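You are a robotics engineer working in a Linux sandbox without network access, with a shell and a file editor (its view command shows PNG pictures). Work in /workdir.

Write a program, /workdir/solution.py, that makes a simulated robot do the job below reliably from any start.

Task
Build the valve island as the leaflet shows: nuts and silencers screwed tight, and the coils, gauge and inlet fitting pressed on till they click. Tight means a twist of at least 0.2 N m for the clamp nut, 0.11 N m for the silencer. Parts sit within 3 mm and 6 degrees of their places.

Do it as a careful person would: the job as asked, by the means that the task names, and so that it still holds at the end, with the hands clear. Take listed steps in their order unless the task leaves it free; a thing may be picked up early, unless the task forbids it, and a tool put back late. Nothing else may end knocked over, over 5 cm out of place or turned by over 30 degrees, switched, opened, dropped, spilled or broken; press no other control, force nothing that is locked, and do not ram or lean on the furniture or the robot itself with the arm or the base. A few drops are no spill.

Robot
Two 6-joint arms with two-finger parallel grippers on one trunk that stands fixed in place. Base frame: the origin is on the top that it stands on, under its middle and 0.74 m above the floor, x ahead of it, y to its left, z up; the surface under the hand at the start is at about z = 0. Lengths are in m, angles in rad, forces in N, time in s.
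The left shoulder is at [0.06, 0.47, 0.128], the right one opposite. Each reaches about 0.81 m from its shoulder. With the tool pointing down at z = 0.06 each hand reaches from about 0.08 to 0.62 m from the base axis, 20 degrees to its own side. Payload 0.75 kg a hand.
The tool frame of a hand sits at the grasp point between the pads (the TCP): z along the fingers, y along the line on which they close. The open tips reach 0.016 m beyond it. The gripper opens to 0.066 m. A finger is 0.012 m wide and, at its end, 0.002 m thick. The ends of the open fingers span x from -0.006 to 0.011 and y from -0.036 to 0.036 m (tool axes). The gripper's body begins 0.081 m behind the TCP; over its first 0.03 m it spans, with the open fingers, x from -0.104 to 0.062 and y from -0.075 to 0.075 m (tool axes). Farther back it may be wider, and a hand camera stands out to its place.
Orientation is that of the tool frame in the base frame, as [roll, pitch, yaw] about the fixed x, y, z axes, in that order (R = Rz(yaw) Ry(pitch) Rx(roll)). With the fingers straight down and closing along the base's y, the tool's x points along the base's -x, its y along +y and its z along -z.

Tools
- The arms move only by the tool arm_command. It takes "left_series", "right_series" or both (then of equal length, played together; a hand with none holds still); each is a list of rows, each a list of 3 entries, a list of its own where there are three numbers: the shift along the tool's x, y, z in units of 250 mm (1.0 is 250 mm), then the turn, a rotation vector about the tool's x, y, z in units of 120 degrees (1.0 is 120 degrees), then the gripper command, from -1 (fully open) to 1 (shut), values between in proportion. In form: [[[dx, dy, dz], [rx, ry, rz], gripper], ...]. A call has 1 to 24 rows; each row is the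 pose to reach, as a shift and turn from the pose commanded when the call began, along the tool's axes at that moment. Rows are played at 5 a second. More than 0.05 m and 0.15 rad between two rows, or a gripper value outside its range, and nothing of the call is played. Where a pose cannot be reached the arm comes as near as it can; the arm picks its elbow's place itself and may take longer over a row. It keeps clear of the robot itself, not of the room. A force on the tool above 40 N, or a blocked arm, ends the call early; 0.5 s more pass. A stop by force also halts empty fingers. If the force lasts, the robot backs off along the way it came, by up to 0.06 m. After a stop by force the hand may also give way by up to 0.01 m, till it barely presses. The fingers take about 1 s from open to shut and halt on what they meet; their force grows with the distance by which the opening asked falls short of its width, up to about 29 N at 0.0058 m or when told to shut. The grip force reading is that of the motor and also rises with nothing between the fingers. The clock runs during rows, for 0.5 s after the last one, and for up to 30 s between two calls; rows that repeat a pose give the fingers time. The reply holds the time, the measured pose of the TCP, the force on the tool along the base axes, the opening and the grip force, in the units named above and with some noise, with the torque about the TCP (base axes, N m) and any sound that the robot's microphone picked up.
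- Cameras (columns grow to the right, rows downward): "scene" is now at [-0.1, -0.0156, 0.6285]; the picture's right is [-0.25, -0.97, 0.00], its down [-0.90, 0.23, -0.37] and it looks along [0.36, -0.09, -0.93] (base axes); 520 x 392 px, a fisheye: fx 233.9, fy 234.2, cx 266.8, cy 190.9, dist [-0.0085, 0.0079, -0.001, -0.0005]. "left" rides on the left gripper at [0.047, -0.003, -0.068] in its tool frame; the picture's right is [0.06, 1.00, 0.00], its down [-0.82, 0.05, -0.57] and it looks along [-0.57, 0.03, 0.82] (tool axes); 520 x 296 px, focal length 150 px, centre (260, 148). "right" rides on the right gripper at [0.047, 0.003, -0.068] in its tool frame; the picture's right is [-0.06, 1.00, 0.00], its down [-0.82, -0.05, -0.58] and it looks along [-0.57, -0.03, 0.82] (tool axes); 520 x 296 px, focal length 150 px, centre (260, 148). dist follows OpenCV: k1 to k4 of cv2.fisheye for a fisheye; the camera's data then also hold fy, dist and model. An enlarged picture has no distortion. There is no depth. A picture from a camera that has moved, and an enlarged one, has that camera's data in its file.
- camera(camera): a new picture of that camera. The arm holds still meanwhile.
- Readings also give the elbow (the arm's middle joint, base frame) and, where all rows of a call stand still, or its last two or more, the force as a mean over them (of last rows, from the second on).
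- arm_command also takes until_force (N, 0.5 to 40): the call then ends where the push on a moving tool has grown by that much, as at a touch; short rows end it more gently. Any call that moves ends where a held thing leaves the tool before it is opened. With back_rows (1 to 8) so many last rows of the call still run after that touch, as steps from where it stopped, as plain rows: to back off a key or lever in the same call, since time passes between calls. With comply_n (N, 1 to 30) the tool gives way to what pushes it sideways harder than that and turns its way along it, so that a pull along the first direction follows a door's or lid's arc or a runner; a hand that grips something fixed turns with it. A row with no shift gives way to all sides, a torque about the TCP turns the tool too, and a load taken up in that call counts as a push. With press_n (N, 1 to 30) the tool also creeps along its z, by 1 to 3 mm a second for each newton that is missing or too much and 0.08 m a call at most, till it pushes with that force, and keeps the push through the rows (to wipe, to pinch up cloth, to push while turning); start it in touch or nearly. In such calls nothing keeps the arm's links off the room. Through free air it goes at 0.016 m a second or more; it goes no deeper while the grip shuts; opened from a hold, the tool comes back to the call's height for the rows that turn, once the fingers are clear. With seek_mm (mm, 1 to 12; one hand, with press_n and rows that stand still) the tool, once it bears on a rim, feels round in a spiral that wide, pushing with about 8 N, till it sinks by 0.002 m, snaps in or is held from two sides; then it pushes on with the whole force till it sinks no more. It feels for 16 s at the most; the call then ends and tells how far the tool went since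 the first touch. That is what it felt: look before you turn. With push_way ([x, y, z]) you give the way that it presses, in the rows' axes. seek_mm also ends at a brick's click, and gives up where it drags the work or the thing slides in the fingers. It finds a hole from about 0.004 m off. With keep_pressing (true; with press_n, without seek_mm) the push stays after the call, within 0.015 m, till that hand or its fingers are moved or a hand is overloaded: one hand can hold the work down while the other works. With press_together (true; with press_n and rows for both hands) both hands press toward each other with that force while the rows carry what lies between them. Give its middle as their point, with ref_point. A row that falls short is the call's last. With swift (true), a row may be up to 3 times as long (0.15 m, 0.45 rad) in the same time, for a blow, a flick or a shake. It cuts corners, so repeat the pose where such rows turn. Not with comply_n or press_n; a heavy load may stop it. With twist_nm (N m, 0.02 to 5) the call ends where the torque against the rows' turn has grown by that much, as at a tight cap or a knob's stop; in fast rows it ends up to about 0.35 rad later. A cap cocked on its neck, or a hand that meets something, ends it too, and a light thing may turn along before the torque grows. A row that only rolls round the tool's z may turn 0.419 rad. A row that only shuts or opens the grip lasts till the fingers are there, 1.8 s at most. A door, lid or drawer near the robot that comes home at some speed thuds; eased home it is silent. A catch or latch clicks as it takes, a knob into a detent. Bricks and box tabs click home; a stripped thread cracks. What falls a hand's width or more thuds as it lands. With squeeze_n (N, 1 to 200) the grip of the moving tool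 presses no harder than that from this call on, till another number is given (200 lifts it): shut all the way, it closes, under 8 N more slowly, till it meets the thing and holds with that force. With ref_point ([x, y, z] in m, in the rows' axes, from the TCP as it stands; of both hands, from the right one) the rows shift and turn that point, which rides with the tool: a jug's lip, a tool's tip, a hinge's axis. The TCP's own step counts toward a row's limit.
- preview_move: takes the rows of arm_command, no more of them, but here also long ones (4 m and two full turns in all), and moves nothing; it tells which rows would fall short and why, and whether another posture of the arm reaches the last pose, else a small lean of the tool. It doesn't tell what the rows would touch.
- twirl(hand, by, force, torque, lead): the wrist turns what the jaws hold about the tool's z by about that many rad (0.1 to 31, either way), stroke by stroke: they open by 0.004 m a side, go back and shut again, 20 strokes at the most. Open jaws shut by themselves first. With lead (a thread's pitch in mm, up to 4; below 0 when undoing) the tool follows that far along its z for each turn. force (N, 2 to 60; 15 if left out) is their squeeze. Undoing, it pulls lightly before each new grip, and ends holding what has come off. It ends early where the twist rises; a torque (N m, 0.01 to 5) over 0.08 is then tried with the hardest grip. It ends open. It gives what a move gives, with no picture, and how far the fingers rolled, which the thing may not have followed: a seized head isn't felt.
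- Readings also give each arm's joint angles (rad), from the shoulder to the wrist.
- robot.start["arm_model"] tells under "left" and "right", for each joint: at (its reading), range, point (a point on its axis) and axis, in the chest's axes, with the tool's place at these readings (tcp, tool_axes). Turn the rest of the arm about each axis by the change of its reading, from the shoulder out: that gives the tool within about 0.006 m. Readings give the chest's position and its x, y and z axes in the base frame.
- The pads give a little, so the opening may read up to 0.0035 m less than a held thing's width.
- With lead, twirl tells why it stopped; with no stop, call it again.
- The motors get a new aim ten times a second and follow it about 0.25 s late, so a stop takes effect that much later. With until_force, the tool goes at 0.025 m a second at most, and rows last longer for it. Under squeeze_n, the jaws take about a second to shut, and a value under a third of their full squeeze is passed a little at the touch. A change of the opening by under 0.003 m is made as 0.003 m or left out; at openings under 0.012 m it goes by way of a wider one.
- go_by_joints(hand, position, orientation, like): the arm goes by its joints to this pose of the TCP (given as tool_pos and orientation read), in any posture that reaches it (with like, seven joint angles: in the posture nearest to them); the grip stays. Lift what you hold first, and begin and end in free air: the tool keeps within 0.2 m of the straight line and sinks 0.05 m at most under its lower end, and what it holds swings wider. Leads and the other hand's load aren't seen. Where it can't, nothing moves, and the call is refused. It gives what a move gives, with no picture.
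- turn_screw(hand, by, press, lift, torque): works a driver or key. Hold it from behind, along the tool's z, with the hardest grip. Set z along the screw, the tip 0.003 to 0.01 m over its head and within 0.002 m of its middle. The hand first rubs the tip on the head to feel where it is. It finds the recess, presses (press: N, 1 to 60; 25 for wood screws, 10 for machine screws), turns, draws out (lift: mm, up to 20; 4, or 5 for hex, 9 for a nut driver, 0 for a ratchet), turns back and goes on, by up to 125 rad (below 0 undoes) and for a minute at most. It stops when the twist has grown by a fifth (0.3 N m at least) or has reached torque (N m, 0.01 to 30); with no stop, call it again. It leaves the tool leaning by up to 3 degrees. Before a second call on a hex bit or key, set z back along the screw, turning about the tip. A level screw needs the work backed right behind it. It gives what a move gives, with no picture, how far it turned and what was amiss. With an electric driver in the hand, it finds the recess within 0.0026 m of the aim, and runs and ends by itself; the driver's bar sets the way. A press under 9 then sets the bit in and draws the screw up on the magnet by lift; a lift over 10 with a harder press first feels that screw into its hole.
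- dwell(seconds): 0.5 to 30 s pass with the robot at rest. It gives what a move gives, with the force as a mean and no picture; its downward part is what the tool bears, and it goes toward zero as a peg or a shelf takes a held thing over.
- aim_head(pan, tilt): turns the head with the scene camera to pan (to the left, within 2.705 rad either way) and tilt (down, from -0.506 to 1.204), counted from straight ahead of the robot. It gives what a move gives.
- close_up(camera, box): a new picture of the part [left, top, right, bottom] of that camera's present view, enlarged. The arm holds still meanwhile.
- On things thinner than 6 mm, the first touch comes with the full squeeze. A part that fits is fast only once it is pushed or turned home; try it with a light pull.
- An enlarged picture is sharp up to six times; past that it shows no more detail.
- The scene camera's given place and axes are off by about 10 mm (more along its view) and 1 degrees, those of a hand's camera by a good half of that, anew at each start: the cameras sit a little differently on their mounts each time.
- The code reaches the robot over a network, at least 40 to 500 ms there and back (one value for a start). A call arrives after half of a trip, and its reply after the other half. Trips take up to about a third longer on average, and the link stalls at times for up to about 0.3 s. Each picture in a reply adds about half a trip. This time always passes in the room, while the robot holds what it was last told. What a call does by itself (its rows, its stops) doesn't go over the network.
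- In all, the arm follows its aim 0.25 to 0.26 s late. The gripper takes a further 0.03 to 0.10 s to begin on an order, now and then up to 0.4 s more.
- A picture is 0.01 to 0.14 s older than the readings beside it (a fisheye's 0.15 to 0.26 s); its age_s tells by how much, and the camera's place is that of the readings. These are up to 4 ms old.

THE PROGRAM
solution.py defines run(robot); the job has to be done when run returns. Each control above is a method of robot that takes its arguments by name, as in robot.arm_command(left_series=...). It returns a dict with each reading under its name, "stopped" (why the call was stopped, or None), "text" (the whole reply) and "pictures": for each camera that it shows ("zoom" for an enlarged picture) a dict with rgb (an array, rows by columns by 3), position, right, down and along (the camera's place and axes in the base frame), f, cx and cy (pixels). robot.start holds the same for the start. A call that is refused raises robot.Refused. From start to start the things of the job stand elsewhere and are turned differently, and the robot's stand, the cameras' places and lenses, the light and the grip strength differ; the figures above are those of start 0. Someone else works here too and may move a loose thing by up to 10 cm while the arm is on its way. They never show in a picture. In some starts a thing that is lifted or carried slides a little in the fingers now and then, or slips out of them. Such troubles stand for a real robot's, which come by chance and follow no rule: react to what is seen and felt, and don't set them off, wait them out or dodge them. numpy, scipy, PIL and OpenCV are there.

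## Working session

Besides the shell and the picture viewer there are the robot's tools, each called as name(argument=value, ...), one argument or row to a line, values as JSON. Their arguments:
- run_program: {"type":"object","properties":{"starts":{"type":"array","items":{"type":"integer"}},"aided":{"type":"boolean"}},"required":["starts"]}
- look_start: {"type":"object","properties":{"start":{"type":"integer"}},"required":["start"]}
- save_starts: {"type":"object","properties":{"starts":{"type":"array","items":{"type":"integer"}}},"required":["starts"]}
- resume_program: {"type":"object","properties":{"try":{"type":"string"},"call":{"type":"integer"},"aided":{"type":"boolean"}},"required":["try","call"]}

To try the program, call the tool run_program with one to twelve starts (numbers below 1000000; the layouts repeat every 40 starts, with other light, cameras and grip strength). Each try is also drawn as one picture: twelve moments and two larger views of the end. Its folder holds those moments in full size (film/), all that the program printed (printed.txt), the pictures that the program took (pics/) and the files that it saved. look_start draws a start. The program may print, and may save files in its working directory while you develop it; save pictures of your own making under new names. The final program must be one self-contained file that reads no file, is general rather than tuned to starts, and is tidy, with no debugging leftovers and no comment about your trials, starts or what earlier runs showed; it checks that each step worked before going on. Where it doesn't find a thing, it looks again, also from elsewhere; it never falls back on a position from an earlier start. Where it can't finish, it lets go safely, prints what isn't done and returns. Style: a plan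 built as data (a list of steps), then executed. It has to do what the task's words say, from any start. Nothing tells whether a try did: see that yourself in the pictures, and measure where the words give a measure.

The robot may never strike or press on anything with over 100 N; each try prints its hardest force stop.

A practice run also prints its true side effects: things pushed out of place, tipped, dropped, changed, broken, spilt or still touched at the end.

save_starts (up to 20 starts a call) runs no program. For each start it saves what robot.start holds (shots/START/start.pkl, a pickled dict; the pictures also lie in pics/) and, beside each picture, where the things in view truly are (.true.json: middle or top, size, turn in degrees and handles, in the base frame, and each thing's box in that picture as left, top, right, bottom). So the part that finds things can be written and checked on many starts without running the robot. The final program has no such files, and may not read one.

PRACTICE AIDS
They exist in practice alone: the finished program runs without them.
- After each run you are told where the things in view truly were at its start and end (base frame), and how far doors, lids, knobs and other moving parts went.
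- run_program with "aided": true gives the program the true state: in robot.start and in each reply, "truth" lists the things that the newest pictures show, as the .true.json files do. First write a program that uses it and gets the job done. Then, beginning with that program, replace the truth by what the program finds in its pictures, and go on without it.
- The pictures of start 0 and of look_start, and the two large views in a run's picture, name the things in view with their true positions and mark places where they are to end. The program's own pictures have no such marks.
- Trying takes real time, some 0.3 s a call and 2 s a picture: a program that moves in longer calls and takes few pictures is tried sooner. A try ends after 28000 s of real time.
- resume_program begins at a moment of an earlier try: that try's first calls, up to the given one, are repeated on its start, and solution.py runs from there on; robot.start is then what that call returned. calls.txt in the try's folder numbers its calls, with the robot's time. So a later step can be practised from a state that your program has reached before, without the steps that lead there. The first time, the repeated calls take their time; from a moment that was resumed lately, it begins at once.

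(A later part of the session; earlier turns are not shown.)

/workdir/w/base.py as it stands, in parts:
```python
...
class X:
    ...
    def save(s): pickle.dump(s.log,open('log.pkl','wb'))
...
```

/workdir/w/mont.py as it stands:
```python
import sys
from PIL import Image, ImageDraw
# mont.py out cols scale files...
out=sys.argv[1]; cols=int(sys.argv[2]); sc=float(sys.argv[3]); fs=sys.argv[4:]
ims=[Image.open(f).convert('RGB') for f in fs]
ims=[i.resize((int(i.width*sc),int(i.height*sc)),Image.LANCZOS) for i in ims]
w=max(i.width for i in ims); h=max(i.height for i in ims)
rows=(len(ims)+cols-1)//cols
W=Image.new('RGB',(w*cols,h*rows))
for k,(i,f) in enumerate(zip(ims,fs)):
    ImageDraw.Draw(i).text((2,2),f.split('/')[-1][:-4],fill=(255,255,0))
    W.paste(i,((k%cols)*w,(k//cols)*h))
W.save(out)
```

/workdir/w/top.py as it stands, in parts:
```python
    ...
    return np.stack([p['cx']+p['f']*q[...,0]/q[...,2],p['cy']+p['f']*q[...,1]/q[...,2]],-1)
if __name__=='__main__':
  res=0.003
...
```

```bash
cd /workdir; R=runs/004_start1; grep -E "^(right [0-9]|stopped)" $R/printed.txt; python3 w/mont.py w/a.png 3 1 $R/pics/{003,006,009,012,018,024}_right.png $R/pics/{004,007,010,013,019,025}_zoom.png 2>&1 | tail -1; ls $R/pics | head -20; head -12 $R/calls.txt
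```

```text
right 0 [-1.2 -1.8 -1.7] [-0.6  0.1  0.3] [-3.2, -6.5, -0.1] 2.6 1.07
right 1 [1.6 4.2 4.6] [ 0.6 -0.4  0. ] [0.1, 1.1, 2.0] 4.4 0.52
stopped stopped in row 4 (right hand): the force on the tool passed its limit at 40 N (the readings are from after the stop); the commanded pose is now the measured one
right 2 [-1.2 22.1 -5.8] [ 2.9 -1.   1.4] [0.6, 3.4, -2.9] 6.5 0.71
right 3 [ 3.3 -4.5 -0.9] [-0.4  0.1 -0.3] [-1.8, -7.4, -0.7] 9.0 0.9
right 4 [ -3.3   1.9 -10.8] [-1.2  0.3  0. ] [4.3, 9.2, 0.7] 11.6 1.02
right 5 [ 1.4 -3.6  5.5] [ 0.4 -0.1 -0. ] [-1.9, -4.7, -2.8] 14.1 0.83
right 6 [ 1.   1.9 -3.8] [-0.3 -0.1 -0.3] [3.6, 9.4, 0.2] 16.7 0.95
right 7 [-0.8 -0.1  0.1] [-0.   0.1  0.3] [2.8, 9.3, 0.4] 19.2 1.01
right 8 [-0.8 -0.2  0.7] [0.1 0.1 0.4] [2.1, 5.1, 0.0] 22.9 1.43
right 9 [-1.7 -1.   8.6] [ 0.8 -0.4  0.1] [-2.6, -7.4, -1.9] 26.8 1.37
right 10 [ 1.   2.2 -8.4] [-0.7  0.4  0. ] [3.6, 9.6, -0.1] 29.4 1.0
right 11 [ 2.9 -0.4  0.2] [ 0.2 -0.1 -0.3] [3.2, 7.9, 0.2] 31.9 0.9
right 12 [-3.7 -2.   7.6] [ 0.3 -0.4 -0. ] [-5.3, -9.8, -2.3] 35.9 1.4
right 13 [ 2.4  1.4 -7.2] [-0.7  0.2 -0.4] [1.6, 8.1, -0.1] 38.8 0.94
right 14 [-1.1 -5.2  7.8] [ 0.9 -0.3  0. ] [-4.0, -10.3, -5.6] 40.8 0.71
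right 15 [ 2.5  2.2 -1.3] [-0.1  0.2  0.1] [2.4, 4.1, 1.0] 42.7 0.68
stopped stopped in row 3 (left hand): the force on the tool passed its limit at 60 N (the readings are from after the stop); the commanded pose is now the measured one
FileNotFoundError: [Errno 2] No such file or directory: 'runs/004_start1/pics/003_right.png'
000_left.json
000_left.png
000_right.json
000_right.png
000_scene.json
000_scene.png
002_right.json
002_right.png
003_zoom.json
003_zoom.png
005_right.json
005_right.png
006_zoom.json
006_zoom.png
009_right.json
009_right.png
010_zoom.json
010_zoom.png
012_right.json
012_right.png
1 2.6 s arm_command
2 2.9 s camera
3 3.1 s close_up
4 4.4 s arm_command
5 4.6 s camera
6 4.8 s close_up
7 6.5 s arm_command
8 6.7 s camera
9 6.9 s close_up
10 9.0 s arm_command
11 9.1 s camera
12 9.3 s close_up
```

```bash
cd /workdir; R=runs/004_start1; python3 w/mont.py w/a.png 3 1 $R/pics/{002,005,009,012,015,018}_right.png ; python3 w/mont.py w/b.png 3 1 $R/pics/{003,006,010,013,016,019}_zoom.png; cat $R/pics/003_zoom.json
```

```text
{"position": [0.2023, -0.0191, 0.2163], "right": [0.0556, 0.9984, -0.0113], "down": [0.8172, -0.039, 0.5751], "along": [0.5737, -0.0412, -0.818], "f": 317.3, "cx": 254.7, "cy": 307.2, "age_s": 0.041}Traceback (most recent call last):
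  File "/workdir/w/mont.py", line 5, in <module>
    ims=[Image.open(f).convert('RGB') for f in fs]
         ~~~~~~~~~~^^^
    fp = builtins.open(filename, "rb")
FileNotFoundError: [Errno 2] No such file or directory: 'runs/004_start1/pics/015_right.png'
Traceback (most recent call last):
  File "/workdir/w/mont.py", line 5, in <module>
    ims=[Image.open(f).convert('RGB') for f in fs]
         ~~~~~~~~~~^^^
FileNotFoundError: [Errno 2] No such file or directory: 'runs/004_start1/pics/016_zoom.png'
```

View /workdir/w/a.png

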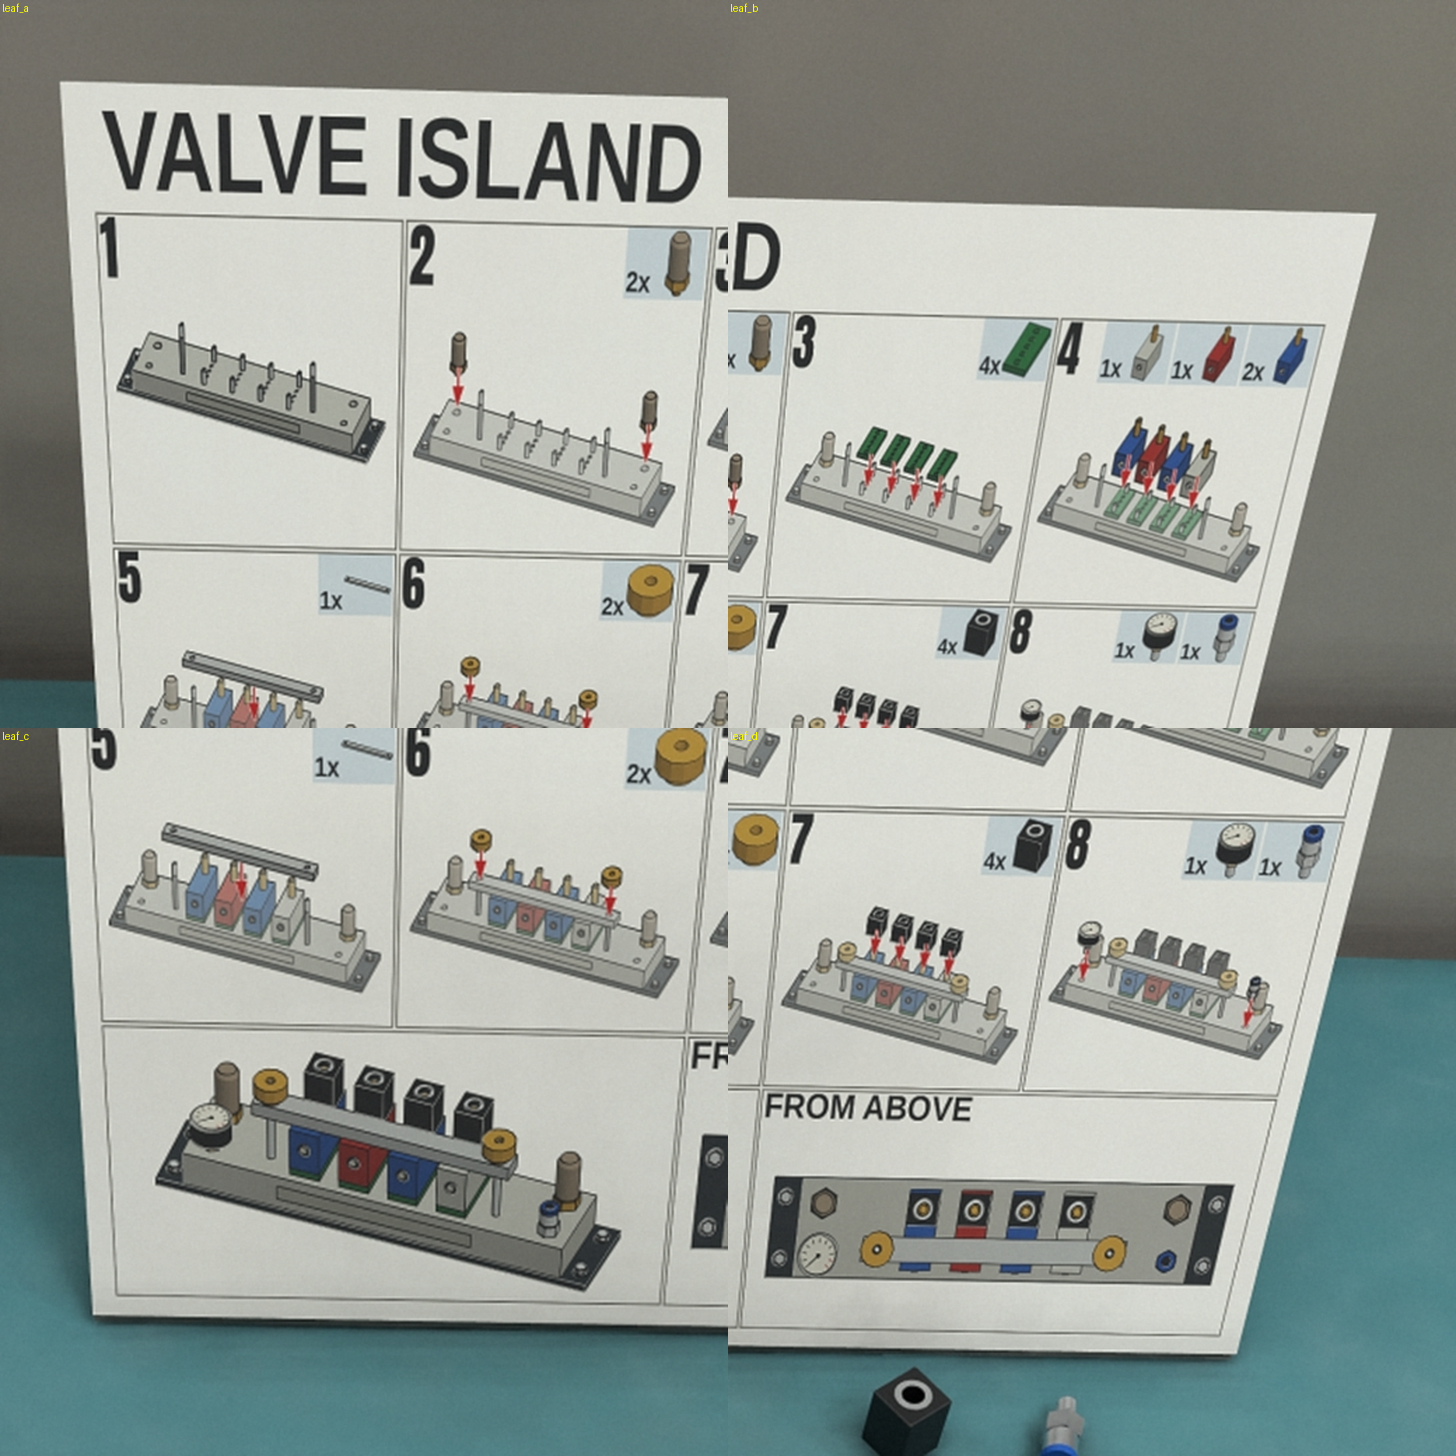

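View /workdir/w/b.png

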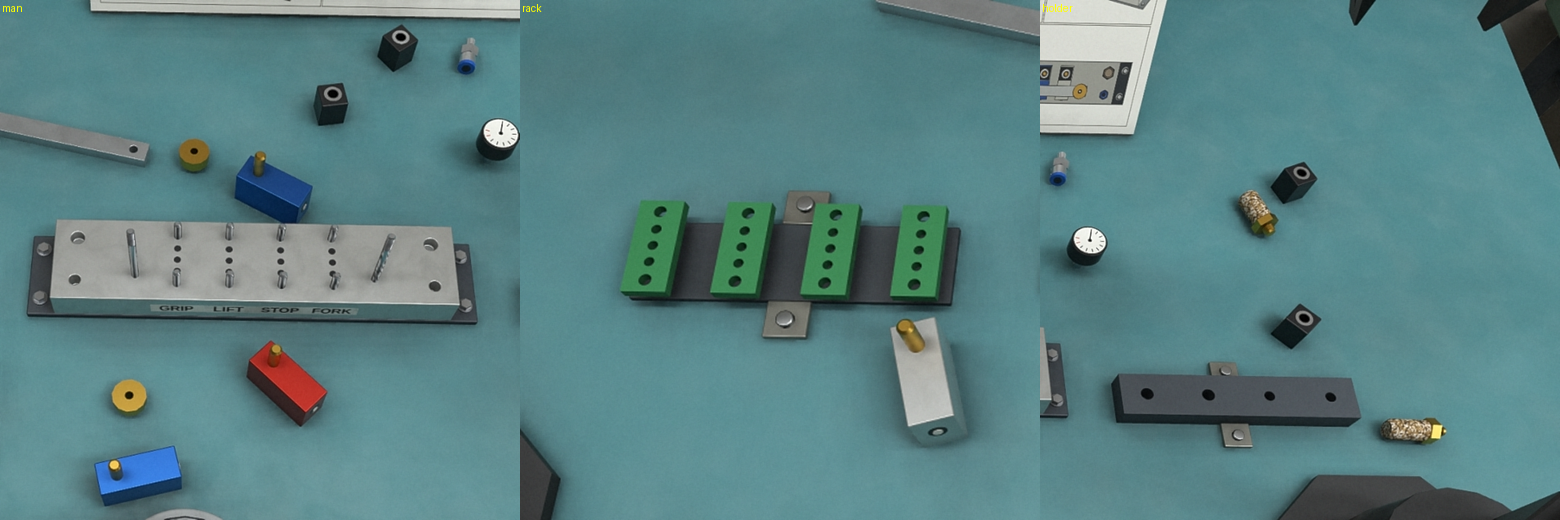

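```bash
cd /workdir; cat > w/lm.py <<'EOF'
import sys,pickle,re,glob
from PIL import Image, ImageDraw
# lm.py run out cols scale regex
run=glob.glob(f'/workdir/runs/{sys.argv[1]}*')[0]; out=sys.argv[2]; cols=int(sys.argv[3]); sc=float(sys.argv[4])
L=[e for e in pickle.load(open(run+'/log.pkl','rb')) if re.fullmatch(sys.argv[5],e['tag'])]
ims=[Image.fromarray(e['pic']['rgb']) for e in L]
ims=[i.resize((int(i.width*sc),int(i.height*sc)),Image.LANCZOS) for i in ims]
w=max(i.width for i in ims); h=max(i.height for i in ims)
W=Image.new('RGB',(w*cols,h*((len(ims)+cols-1)//cols)))
for k,(i,e) in enumerate(zip(ims,L)):
    ImageDraw.Draw(i).text((2,2),e['tag'],fill=(255,255,0)); W.paste(i,((k%cols)*w,(k//cols)*h))
W.save(out)
EOF
python3 w/lm.py 004 w/a.png 3 1 'right(0|1|2|3|5|7|12|13|14)'; python3 w/lm.py 004 w/b.png 3 1 'right(0|1|2)z'
```

```text
(no output)
```

View /workdir/w/a.png

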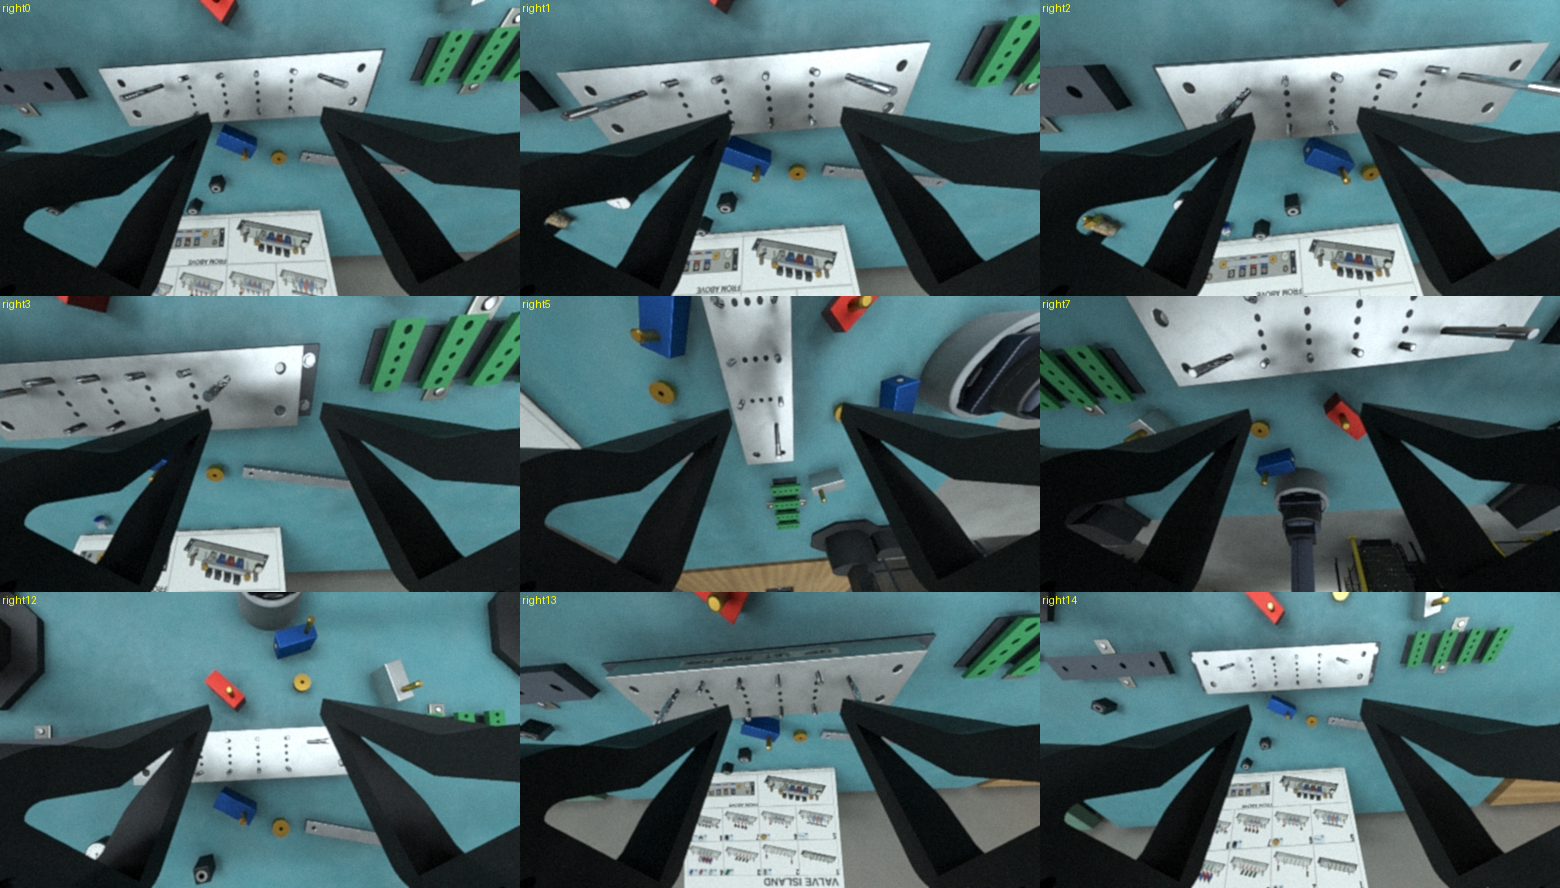

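View /workdir/w/b.png

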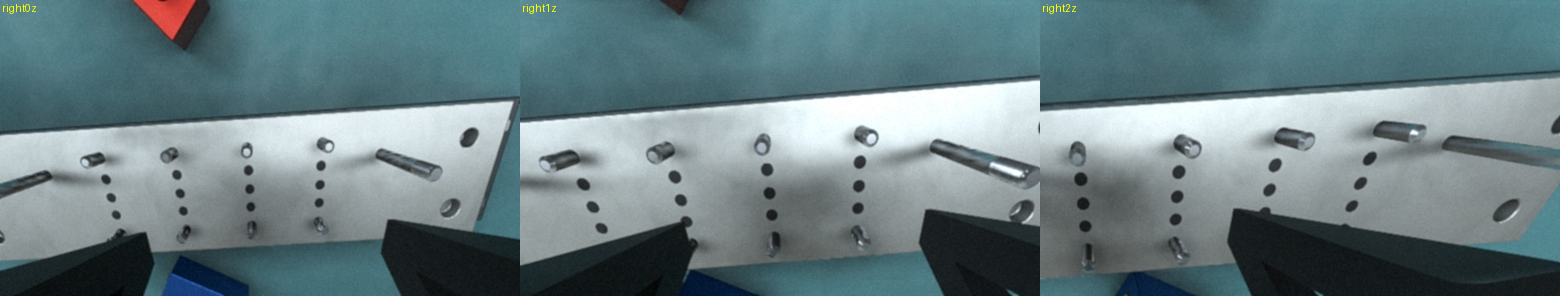

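```bash
cd /workdir; cat > w/t1.py <<'EOF'
import json,numpy as np
np.set_printoptions(precision=1,suppress=True)
def bp(f,uv,z):
    p=json.load(open(f)); d=np.array(p['along'])+np.array(p['right'])*(uv[0]-p['cx'])/p['f']+np.array(p['down'])*(uv[1]-p['cy'])/p['f']
    c=np.array(p['position']); return (c+d*(z-c[2])/d[2])*1000
f='runs/003_start1/pics/006_zoom.json'
for n,uv,z in [('c',(57,220),.03),('c',(451,227),.03),('c',(460,304),.03),('c',(51,297),.03),('rl',(78,238),.03),('fl',(75,279),.03),('rr',(430,244),.03),('fr',(434,286),.03),('d',(177,248),.03),('d',(177,260),.03),('d',(229,249),.03),('d',(332,251),.03),('pin',(177,283),.03),('pin',(178,237),.03),('stud',(134,275),.03),('stud',(376,278),.03),('st',(130,232),.09),('st',(392,237),.09),('base',(35,236),.005),('base',(27,315),.005),('base',(476,322),.005),('bot',(51,315),.005),('bolt',(44,248),.008),('bolt',(39,297),.008),('bolt',(462,256),.008)]:
    print(n,bp(f,uv,z))
f='runs/003_start1/pics/007_zoom.json'
for n,uv,z in [('sp',(140,212),.02),('sp',(125,280),.02),('sp',(407,216),.02),('sp',(394,284),.02),('rk',(440,229),.014),('rk',(432,303),.014),('rk',(110,298),.014),('bolt',(286,204),.005),('bolt',(265,319),.005)]: print(n,bp(f,uv,z))
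f='runs/003_start1/pics/008_zoom.json'
for n,uv,z in [('h',(107,394),.02),('h',(169,395),.02),('h',(230,396),.02),('h',(291,397),.02),('c',(78,374),.02),('c',(82,412),.02),('c',(312,379),.02),('c',(321,416),.02),('b',(76,421),0),('bolt',(186,371),.005),('bolt',(198,435),.005)]: print(n,bp(f,uv,z))
EOF
python3 w/t1.py
```

```text
c [291.1 118.4  30. ]
c [ 285.4 -194.7   30. ]
c [ 216.8 -194.8   30. ]
c [222.  118.6  30. ]
rl [274.5 100.8  30. ]
fl [237.8 101.1  30. ]
rr [ 269.8 -176.6   30. ]
fr [ 232.4 -176.3   30. ]
d [265.7  22.5  30. ]
d [254.8  22.3  30. ]
d [264.9 -18.4  30. ]
d [263.3 -99.2  30. ]
pin [234.5  22.1  30. ]
pin [275.7  21.8  30. ]
stud [241.4  55.5  30. ]
stud [ 239.3 -132.    30. ]
st [242.2  53.9  90. ]
st [ 238.5 -132.4   90. ]
base [292.  140.5   5. ]
base [219.3 141.6   5. ]
base [ 214.  -213.9    5. ]
bot [219.4 122.5   5. ]
bolt [278.8 131.6   8. ]
bolt [233.8 132.5   8. ]
bolt [ 272.2 -208.1    8. ]
sp [260.6 355.3  20. ]
sp [217.9 355.6  20. ]
sp [258.4 205.7  20. ]
sp [215.9 208.1  20. ]
rk [253.6 188.3  14. ]
rk [207.4 188.   14. ]
rk [210.  365.2  14. ]
bolt [274.9 281.2   5. ]
bolt [201.8 282.2   5. ]
h [ 226.6 -278.7   20. ]
h [ 225.8 -330.6   20. ]
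h [ 225.  -381.7   20. ]
h [ 224.2 -432.8   20. ]
c [ 245.7 -256.8   20. ]
c [ 209.7 -255.4   20. ]
c [ 241.4 -454.4   20. ]
c [ 206.5 -453.7   20. ]
b [ 211.2 -257.5   -0. ]
bolt [ 257.4 -357.7    5. ]
bolt [ 195.9 -356.7    5. ]
```

```bash
cd /workdir; cat > w/vis0.py <<'EOF'
import numpy as np, cv2
from scipy.spatial.transform import Rotation as Rot
MM=1e-3
def rv(v): return cv2.Rodrigues(np.asarray(v,float))[0]
def logR(R): return Rot.from_matrix(R).as_rotvec()
def pose(R=None,p=(0,0,0)):
    T=np.eye(4); T[:3,3]=p
    if R is not None: T[:3,:3]=R
    return T
def inv(T): return pose(T[:3,:3].T,-T[:3,:3].T@T[:3,3])
def tf(T,P): return np.asarray(P)@T[:3,:3].T+T[:3,3]
def twist(x): return pose(rv(x[3:]),x[:3])
class View:
    def __init__(s,p):
        s.rgb=p['rgb']; s.f,s.cx,s.cy=p['f'],p['cx'],p['cy']
        R=np.array([p['right'],p['down'],p['along']]).T; u,_,v=np.linalg.svd(R)
        s.T=pose(u@v,p['position']); s.h,s.w=s.rgb.shape[:2]
        s.img=cv2.GaussianBlur(np.sqrt(s.rgb.astype(np.float32)+6)*16,(0,0),0.7)
    def px(s,Q): return Q[...,:2]/np.maximum(Q[...,2:],1e-3)*s.f+[s.cx,s.cy]
    def at(s,uv):
        uv=uv.astype(np.float32); return cv2.remap(s.img,uv[...,0],uv[...,1],cv2.INTER_LINEAR,borderMode=cv2.BORDER_REPLICATE)
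class Shape:
    """edges with fixed sample counts"""
    def __init__(s): s.P=[];s.D=[];s.N1=[];s.N2=[];s.W=[]; s.solids=[]; s.cyls=[]; s.id=[]; s.k=0
    def _add(s,P,D,n1,n2,w=1):
        n=len(P); s.P.append(P); s.D.append(np.broadcast_to(D,(n,3))); s.N1.append(np.broadcast_to(n1,(n,3))); s.N2.append(np.broadcast_to(n2,(n,3))); s.W.append(np.full(n,w*1.)); s.id.append(np.full(n,s.k))
    def line(s,a,b,n1,n2,step,w=1):
        L=np.linalg.norm(b-a); n=max(2,int(L/step+0.437)); t=(np.arange(n)[:,None]+.5)/n
        s._add((a+(b-a)*t)*MM,(b-a)/L,n1,n2,w)
    def prism(s,poly,z0,z1,step=3,w=1,wb=None):
        s.k+=1
        poly=np.array(poly,float); n=len(poly); e=np.roll(poly,-1,0)-poly; N=np.c_[e[:,1],-e[:,0],np.zeros(n)]; N/=np.linalg.norm(N,axis=1)[:,None]
        up=np.array([0,0,1.])
        for i in range(n):
            a,b=poly[i],poly[(i+1)%n]
            s.line(np.r_[a,z1],np.r_[b,z1],N[i],up,step,w); s.line(np.r_[a,z0],np.r_[b,z0],N[i],-up,step,w if wb is None else wb); s.line(np.r_[a,z0],np.r_[a,z1],N[i],N[i-1],step,w)
        s.solids.append((np.vstack([N,up,-up]),np.r_[(N[:,:2]*poly).sum(1),z1,-z0]*MM)); return s
    def box(s,x,y,w,d,z0,z1,**k): return s.prism([(x-w/2,y-d/2),(x+w/2,y-d/2),(x+w/2,y+d/2),(x-w/2,y+d/2)],z0,z1,**k)
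    def ngon(s,x,y,r,n,z0,z1,a0=0,**k):
        a=a0+np.arange(n)*2*np.pi/n; return s.prism(np.c_[x+r*np.cos(a),y+r*np.sin(a)],z0,z1,**k)
    def ring(s,x,y,z,r,up=1,n=12,rim=False,w=1):
        if not rim: s.k+=1
        a=(np.arange(n)+.5)*2*np.pi/n; R=np.c_[np.cos(a),np.sin(a),0*a]
        s._add(([x,y,z]+r*R)*MM,np.c_[-R[:,1],R[:,0],0*a],[0,0,up],R if rim else [0,0,up],w); return s
    def cyl(s,x,y,r,z0,z1,r1=None,n=12,step=3,w=1,top=True,bottom=True):
        s.k+=1
        r1=r if r1 is None else r1
        if top: s.ring(x,y,z1,r1,1,n,True,w)
        if bottom: s.ring(x,y,z0,r,-1,n,True,w)
        m=max(2,int((z1-z0)/step+.437)); t=(np.arange(m)+.5)/m
        for sg in(1,-1):
            s.cyls.append(np.c_[np.full(m,x),np.full(m,y),z0+(z1-z0)*t,r+(r1-r)*t,np.full(m,sg/MM),np.full(m,(r1-r)/(z1-z0)/MM),np.full(m,w/MM),np.full(m,s.k/MM)]*MM)
        a=np.arange(12)*np.pi/6; N=np.c_[np.cos(a),np.sin(a),0*a]
        s.solids.append((np.vstack([N,[0,0,1],[0,0,-1]]),np.r_[N[:,:2]@[x,y]+min(r,r1)*.96,z1,-z0]*MM)); return s
    def done(s):
        for k in('P','D','N1','N2','W','id'): setattr(s,k,np.concatenate(getattr(s,k)))
        s.cyls=np.concatenate(s.cyls) if s.cyls else np.zeros((0,8)); return s
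    def edges(s,eye):
        v=eye-s.P; v/=np.linalg.norm(v,axis=1)[:,None]
        a,b=(v*s.N1).sum(1),(v*s.N2).sum(1); ok=(np.maximum(a,b)>0.06)
        c=s.cyls; d=eye[:2]-c[:,:2]; L=np.linalg.norm(d,axis=1)
        cs=(c[:,3]+c[:,5]*(eye[2]-c[:,2]))/np.maximum(L,1e-6); an=np.arctan2(d[:,1],d[:,0])+c[:,4]*np.arccos(np.clip(cs,-1,1))
        R=np.c_[np.cos(an),np.sin(an)]
        return np.vstack([s.P,np.c_[c[:,:2]+R*c[:,3:4],c[:,2]]]),np.vstack([s.D,np.c_[R*c[:,5:6],np.ones(len(c))]]),np.r_[ok,np.abs(cs)<.7],np.r_[s.W,c[:,6]]
    def hides(s,eye,P,grow=-0.15*MM):
        hid=np.zeros(len(P),bool); d=P-eye
        for N,o in s.solids:
            a=o+grow-N@eye; b=d@N.T
            with np.errstate(divide='ignore',invalid='ignore'): t=a/b
            hid|=np.maximum(np.where(b<0,t,0).max(1),0)<np.minimum(np.where(b>0,t,1).min(1),1)
        return hid
def match(view,shape,Tco,reach,mask=None,others=(),thr=4):
    """edge matches; returns idx, point(px), normal, strength"""
    eye=inv(Tco)[:3,3]; P,D,ok,W=shape.edges(eye); Q=tf(Tco,P); uv=view.px(Q)
    ok&=(Q[:,2]>.01)&(uv[:,0]>3)&(uv[:,1]>3)&(uv[:,0]<view.w-4)&(uv[:,1]<view.h-4)&(W>0)
    i=np.nonzero(ok)[0]; i=i[~shape.hides(eye,P[i])]
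    for sh,T in others: i=i[~sh.hides(inv(T)[:3,3],tf(inv(T),Q[i]),grow=.5*MM)]
    if mask is not None: i=i[~mask[uv[i,1].round().astype(int),uv[i,0].round().astype(int)]]
    if len(i)==0: return i,np.zeros((0,2)),np.zeros((0,2)),np.zeros(0),uv[i]
    t=view.px(tf(Tco,P[i]+D[i]*1e-4))-uv[i]; t/=np.linalg.norm(t,axis=1)[:,None]+1e-12; n=np.c_[-t[:,1],t[:,0]]
    k=np.arange(-reach-1.5,reach+1.51,.5)
    G=uv[i][:,None]+n[:,None]*k[None,:,None]
    prof=sum(view.at(G+t[:,None]*o) for o in(-1,0,1))/3
    g=np.linalg.norm(prof[:,2:]-prof[:,:-2],axis=2); k=k[1:-1]
    pk=(g[:,1:-1]>=g[:,2:])&(g[:,1:-1]>g[:,:-2])
    sc=np.where(pk,np.minimum(g[:,1:-1],25+0.2*g[:,1:-1])*np.exp(-.5*(k[1:-1]/(.7*reach))**2),0); j=sc.argmax(1)+1; r=np.arange(len(i))
    a,b,c=g[r,j-1],g[r,j],g[r,j+1]; off=k[j]+.25*(a-c)/np.minimum(a-2*b+c,-1e-6)
    st=np.where(sc.max(1)>0,np.clip((b-thr)/12,0,1),0)*W[i]
    return i,uv[i]+n*np.clip(off,-reach-1,reach+1)[:,None],n,st,uv[i]
def refine(view,shape,Tco,reaches=(10,6,4,3,2),mask=None,prior=None):
    for reach in reaches:
        i,e,n,st,_=match(view,shape,Tco,reach,mask); P=shape.edges(inv(Tco)[:3,3])[0][i]
        for it in range(4):
            Q=tf(Tco,P); r=((view.px(Q)-e)*n).sum(1)
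            g=np.c_[n,-(n*Q[:,:2]).sum(1)/Q[:,2]]*(view.f/Q[:,2:]); go=g@Tco[:3,:3]; J=np.c_[go,np.cross(P,go)]
            c=max(.5,reach*.5/(1+it*.5)); w=st/(1+(r/c)**2)**2
            H=(J*w[:,None]).T@J+np.diag([1e4]*3+[1e2]*3); Tco=Tco@twist(-np.linalg.solve(H,J.T@(w*r)))
    return Tco,(st*(np.abs(r)<1)).sum()/max(1,len(r)),len(r)
def draw(view,items,scale=2):
    im=cv2.resize(view.rgb,None,fx=scale,fy=scale,interpolation=cv2.INTER_CUBIC)
    for shape,Tco in items:
        i,e,n,st,uv=match(view,shape,Tco,2)
        for p,q,s in zip(uv,e,st):
            cv2.circle(im,tuple(np.round(((p+.5)*scale-.5)*16).astype(int)),12,(0,255,0) if s>.3 and np.linalg.norm(p-q)<1 else (255,0,0),-1,cv2.LINE_AA,4)
    return im
EOF
cat > w/cal1.py <<'EOF'
import sys; sys.path.insert(0,'w')
from vis0 import *
import pickle
from PIL import Image
np.set_printoptions(precision=2,suppress=True,linewidth=150)
D0=dict(L=310,Wd=68,H=30,px=137,py=18,pr=5,fx=137,fy=18,fr=4.5,pitch=40,dot=10,dr=2.2,pin=21,pinr=2.5,pinh=14,sx=92,sy=-12,sr=3,sh=60,BL=350,BW=72,BH=5)
def manifold(d):
    g=type('g',(),d); s=Shape(); s.box(0,0,g.L,g.Wd,-g.H+g.BH,0,step=6); s.box(0,0,g.BL,g.BW,-g.H,-g.H+g.BH,step=8,w=.5)
    for a in(-1,1):
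        s.ring(a*g.px,g.py,0,g.pr,n=16); s.ring(a*g.fx,-g.fy,0,g.fr,n=16); s.cyl(a*g.sx,g.sy,g.sr,0,g.sh,step=4)
    for k in(-1.5,-.5,.5,1.5):
        for j in(-1,0,1): s.ring(k*g.pitch,j*g.dot,0,g.dr,n=8)
        for j in(-1,1): s.cyl(k*g.pitch,j*g.pin,g.pinr,0,g.pinh,n=8,step=4)
    return s.done()
def fmask(v):
    m=(cv2.blur(v.rgb,(3,3)).max(2)<62).astype(np.uint8); m=cv2.morphologyEx(m,cv2.MORPH_OPEN,np.ones((15,15))); return cv2.dilate(m,np.ones((9,9)))>0
def coarse(v,sh,Tco,mask):
    # image shift search
    best=[]
    for ax in np.arange(-.09,.091,.015):
      for ay in np.arange(-.09,.091,.015):
        best.append(pose(rv([ax,ay,0]))@Tco)
    out=[]
    P,Dd,ok,W=sh.edges(inv(Tco)[:3,3]); P=P[ok]; P=P[~sh.hides(inv(Tco)[:3,3],P)]
    gr=cv2.GaussianBlur(np.minimum(np.hypot(np.linalg.norm(cv2.Sobel(v.img,-1,1,0),axis=2),np.linalg.norm(cv2.Sobel(v.img,-1,0,1),axis=2)),150),(0,0),1.5)*~mask
    for T in best:
        uv=v.px(tf(T,P)).astype(np.float32); out.append(cv2.remap(gr,uv[None,:,0],uv[None,:,1],1).sum())
    res=[refine(v,sh,best[j],mask=mask) for j in np.argsort(out)[::-1][:8]]
    return max(res,key=lambda r:r[1]*r[2])
if __name__=='__main__':
    L=pickle.load(open('runs/004_start1/log.pkl','rb')); sh=manifold(D0)
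    Tm=pose(rv([0,0,-np.pi/2]),[0.248,-0.03,0.03]); ims=[]
    for k,e in enumerate(L):
        v=View(e['pic']); m=fmask(v)
        if not e['tag'].endswith('z'): T,q,n=coarse(v,sh,inv(v.T)@Tm,m)
        else: T,q,n=refine(v,sh,T,mask=m)
        e['Tco']=T; E=v.T@T
        print(e['tag'],round(q,2),n,E[:3,3]*1000,np.degrees(logR(E[:3,:3]@Tm[:3,:3].T)))
        if k<6: ims.append(draw(v,[(sh,T)],1.5))
    pickle.dump(L,open('w/L1.pkl','wb'))
    Image.fromarray(np.vstack([np.hstack(ims[i:i+2]) for i in(0,2,4)])).save('w/a.png')
EOF
python3 w/cal1.py
```

```text
Traceback (most recent call last):
  File "/workdir/w/cal1.py", line 31, in <module>
    L=pickle.load(open('runs/004_start1/log.pkl','rb')); sh=manifold(D0)
                                                            ~~~~~~~~^^^^
  File "/workdir/w/cal1.py", line 8, in manifold
    g=type('g',(),d); s=Shape(); s.box(0,0,g.L,g.Wd,-g.H+g.BH,0,step=6); s.box(0,0,g.BL,g.BW,-g.H,-g.H+g.BH,step=8,w=.5)
                                                                         ~~~~~^^^^^^^^^^^^^^^^^^^^^^^^^^^^^^^^^^^^^^^^^^
TypeError: Shape.box() got multiple values for argument 'w'
```

View /workdir/w/a.png

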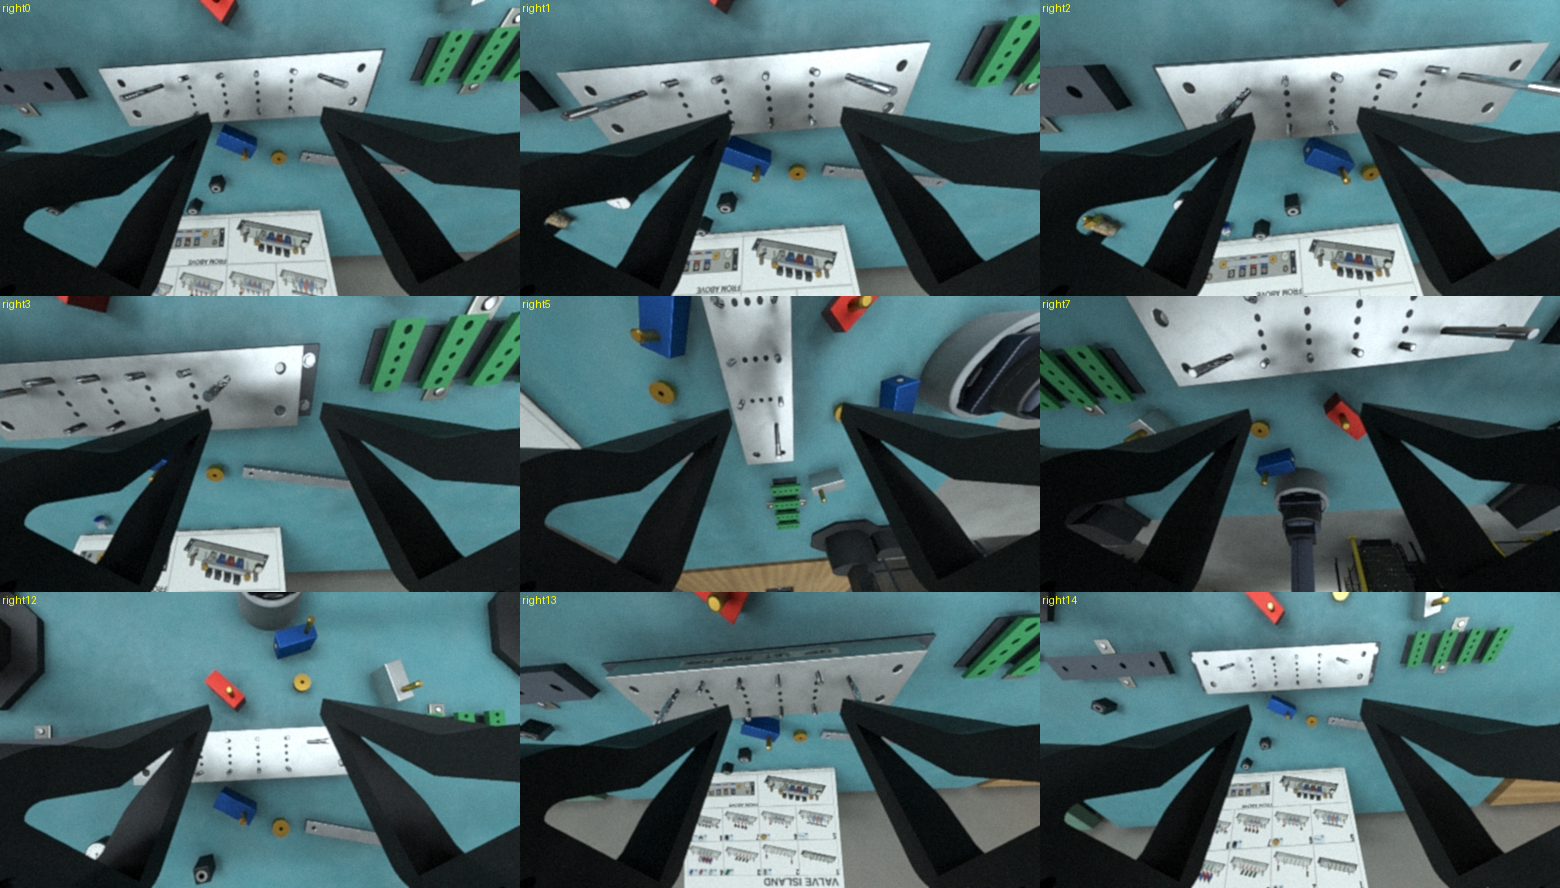

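```bash
cd /workdir; rm w/a.png; sed -i 's/def box(s,x,y,w,d,z0,z1,\*\*k): return s.prism(\[(x-w\/2,y-d\/2),(x+w\/2,y-d\/2),(x+w\/2,y+d\/2),(x-w\/2,y+d\/2)\]/def box(s,x,y,a,d,z0,z1,**k): return s.prism([(x-a\/2,y-d\/2),(x+a\/2,y-d\/2),(x+a\/2,y+d\/2),(x-a\/2,y+d\/2)]/' w/vis0.py; time python3 w/cal1.py | awk 'NR<=32'
```

```text
right0 0.78 527 [250.17 -47.18  30.14] [-1.28 -4.57  0.19]
right0z 0.64 450 [250.58 -46.95  30.23] [-1.06 -4.31  0.34]
right1 0.63 485 [247.39 -46.48  30.6 ] [-1.24 -4.54  0.45]
right1z 0.58 335 [247.86 -46.24  30.52] [-1.34 -4.15  0.53]
right2 0.36 458 [247.   -46.48  26.93] [-3.03 -2.69 -0.43]
right2z 0.47 331 [246.53 -47.4   29.29] [-2.69 -3.15  0.84]
right3 0.69 431 [245.28 -44.7   31.04] [-0.88 -3.69 -0.44]
right3z 0.51 334 [245.58 -44.3   31.06] [-0.84 -4.55 -0.4 ]
right4 0.77 369 [248.73 -52.66  30.26] [-1.43 -3.68  0.34]
right4z 0.58 289 [248.83 -52.65  29.95] [-0.28 -4.69  0.89]
right5 0.53 394 [253.15 -16.74  32.9 ] [ 0.33 -0.98  0.18]
right5z 0.57 242 [252.96 -17.35  32.78] [-1.17 -1.61  0.22]
right6 0.29 252 [249.28 -16.23  29.03] [ 2.13 -9.83 -0.22]
right6z 0.21 244 [248.88 -16.52  30.16] [ 2.98 -9.42 -0.59]
right7 0.43 361 [262.82 -48.02  31.03] [-2.44 -4.91  0.86]
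right7z 0.34 262 [262.46 -48.56  29.58] [-1.38 -5.61  0.56]
right8 0.47 403 [253.18 -16.35  33.39] [ 2.79 -6.89  0.92]
right8z 0.47 274 [253.39 -15.76  29.87] [-0.22 -7.12  0.77]
right9 0.7 520 [248.82 -46.91  30.16] [-1.31 -3.96  0.29]
right9z 0.61 408 [249.56 -46.66  29.94] [-1.11 -4.22  0.56]
right10 0.83 332 [252.94 -42.86  29.8 ] [-0.81 -3.09  0.62]
right10z 0.68 249 [253.18 -42.74  29.99] [-0.62 -2.92  0.65]
right11 0.83 388 [258.96 -42.03  30.61] [-0.63 -2.98  0.49]
right11z 0.64 209 [259.07 -41.92  31.37] [-0.34 -3.29  0.69]
right12 0.88 292 [249.6  -50.61  32.07] [-0.66 -4.26  0.36]
right12z 0.76 307 [249.91 -50.3   31.05] [-1.64 -4.43  0.11]
right13 0.6 558 [246.58 -41.73  33.14] [ 0.04 -3.03  0.98]
right13z 0.53 457 [248.12 -41.27  32.74] [-0.58 -4.66  0.68]
right14 0.85 578 [253.8  -48.63  31.4 ] [-1.36 -5.25 -0.9 ]
right14z 0.68 578 [254.34 -48.25  30.97] [-0.97 -4.5  -0.8 ]
right15 0.78 538 [249.93 -46.96  30.32] [-1.39 -4.56  0.09]
right15z 0.64 456 [250.58 -46.76  29.93] [-0.98 -4.39  0.35]
real	0m6.573s
user	0m6.603s
sys	0m0.160s
```

```bash
cd /workdir; sed -i "s/s.f,s.cx,s.cy=p\['f'\],p\['cx'\],p\['cy'\]/s.f,s.cx,s.cy=p['f'],p['cx']-.5,p['cy']-.5/" w/vis0.py; cat > w/ba.py <<'EOF'
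from vis0 import *
def ba(build,d,free,groups,reaches=(5,4,3,2,2,1.5),verbose=True):
    """groups: list of dict(T=Tco, views=[(view,mask)])"""
    d=dict(d)
    for reach in reaches:
        sh=build(d); shs=[build({**d,k:d[k]+1e-3}) for k in free]
        nf=len(free); N=nf+6*len(groups); rows=[]
        for gi,g in enumerate(groups):
            T=g['T']; eye=inv(T)[:3,3]; P0=sh.edges(eye)[0]; dP=[]
            for s2 in shs:
                P1=s2.edges(eye)[0]; dP.append((P1-P0)/1e-3 if P1.shape==P0.shape else 0*P0)
            for v,m in g['views']:
                i,e,n,st,uv=match(v,sh,T,reach,m); P=P0[i]; Q=tf(T,P); r=((uv-e)*n).sum(1)
                go=(np.c_[n,-(n*Q[:,:2]).sum(1)/Q[:,2]]*(v.f/Q[:,2:]))@T[:3,:3]
                J=np.zeros((len(i),N)); J[:,nf+6*gi:nf+6*gi+6]=np.c_[go,np.cross(P,go)]
                for k in range(nf): J[:,k]=(go*dP[k][i]).sum(1)
                rows.append((J,r,st))
        J,r,st=[np.concatenate(a) for a in zip(*rows)]; x=np.zeros(N)
        for it in range(6):
            rr=r+J@x; w=st/(1+(rr/max(.7,reach*.6/(1+it*.3)))**2)**2
            H=(J*w[:,None]).T@J+np.diag([.5]*nf+([1e4]*3+[1e2]*3)*len(groups)); x=-np.linalg.solve(H,J.T@(w*r))
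        for k in range(nf): d[free[k]]+=x[k]
        for gi,g in enumerate(groups): g['T']=g['T']@twist(x[nf+6*gi:nf+6*gi+6])
    sd=np.sqrt(np.diag(np.linalg.inv(H)))[:nf]
    if verbose: print('inl',round((st*(abs(rr)<1)).sum()/len(r),3),' '.join(f'{k}={d[k]:.2f}({s:.2f})' for k,s in zip(free,sd)))
    return d
EOF
cat > w/cal2.py <<'EOF'
import sys; sys.path.insert(0,'w')
from cal1 import *; from ba import ba
L=pickle.load(open('w/L1.pkl','rb')); G=[]
Tm=pose(rv([0,0,-np.pi/2]),[0.248,-0.03,0.03])
for a,b in zip(L[::2],L[1::2]):
    vs=[View(e['pic']) for e in(a,b)]; g=dict(T=a['Tco'],views=[(v,fmask(v)) for v in vs],tag=a['tag'])
    T,q,n=refine(vs[0],manifold(D0),g['T'],(2,),g['views'][0][1])
    if q>.6: G.append(g)
print([g['tag'] for g in G])
d=ba(manifold,D0,[k for k in D0 if k!='pitch'],G,reaches=(8,6,5,4,3,2,2,1.5))
d=ba(manifold,d,[k for k in D0 if k!='pitch'],G)
Image.fromarray(np.vstack([np.hstack([draw(v,[(manifold(d),g['T'])],1.5) for v,m in g['views']]) for g in (G[1],G[2],G[8])])).save('w/a.png')
EOF
python3 w/cal2.py
```

```text
['right0', 'right1', 'right3', 'right4', 'right9', 'right10', 'right11', 'right12', 'right14', 'right15', 'left10', 'left11', 'left12', 'left14', 'left15']
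inl 0.826 L=310.77(0.21) Wd=69.29(0.05) H=30.33(1.04) px=137.19(0.11) py=17.61(0.09) pr=5.20(0.06) fx=137.45(0.12) fy=19.10(0.09) fr=4.00(0.06) dot=9.99(0.03) dr=2.34(0.02) pin=21.01(0.02) pinr=2.84(0.01) pinh=16.33(0.10) sx=92.09(0.07) sy=-13.99(0.04) sr=2.63(0.02) sh=60.03(0.16) BL=346.41(1.03) BW=68.57(0.28) BH=4.35(1.00)
inl 0.827 L=310.77(0.21) Wd=69.29(0.05) H=30.57(1.04) px=137.20(0.11) py=17.60(0.09) pr=5.19(0.06) fx=137.47(0.12) fy=19.11(0.09) fr=4.01(0.06) dot=9.99(0.03) dr=2.34(0.02) pin=21.01(0.02) pinr=2.84(0.01) pinh=16.33(0.10) sx=92.09(0.07) sy=-13.99(0.04) sr=2.63(0.02) sh=60.06(0.16) BL=347.43(1.03) BW=68.66(0.27) BH=3.43(1.00)
```

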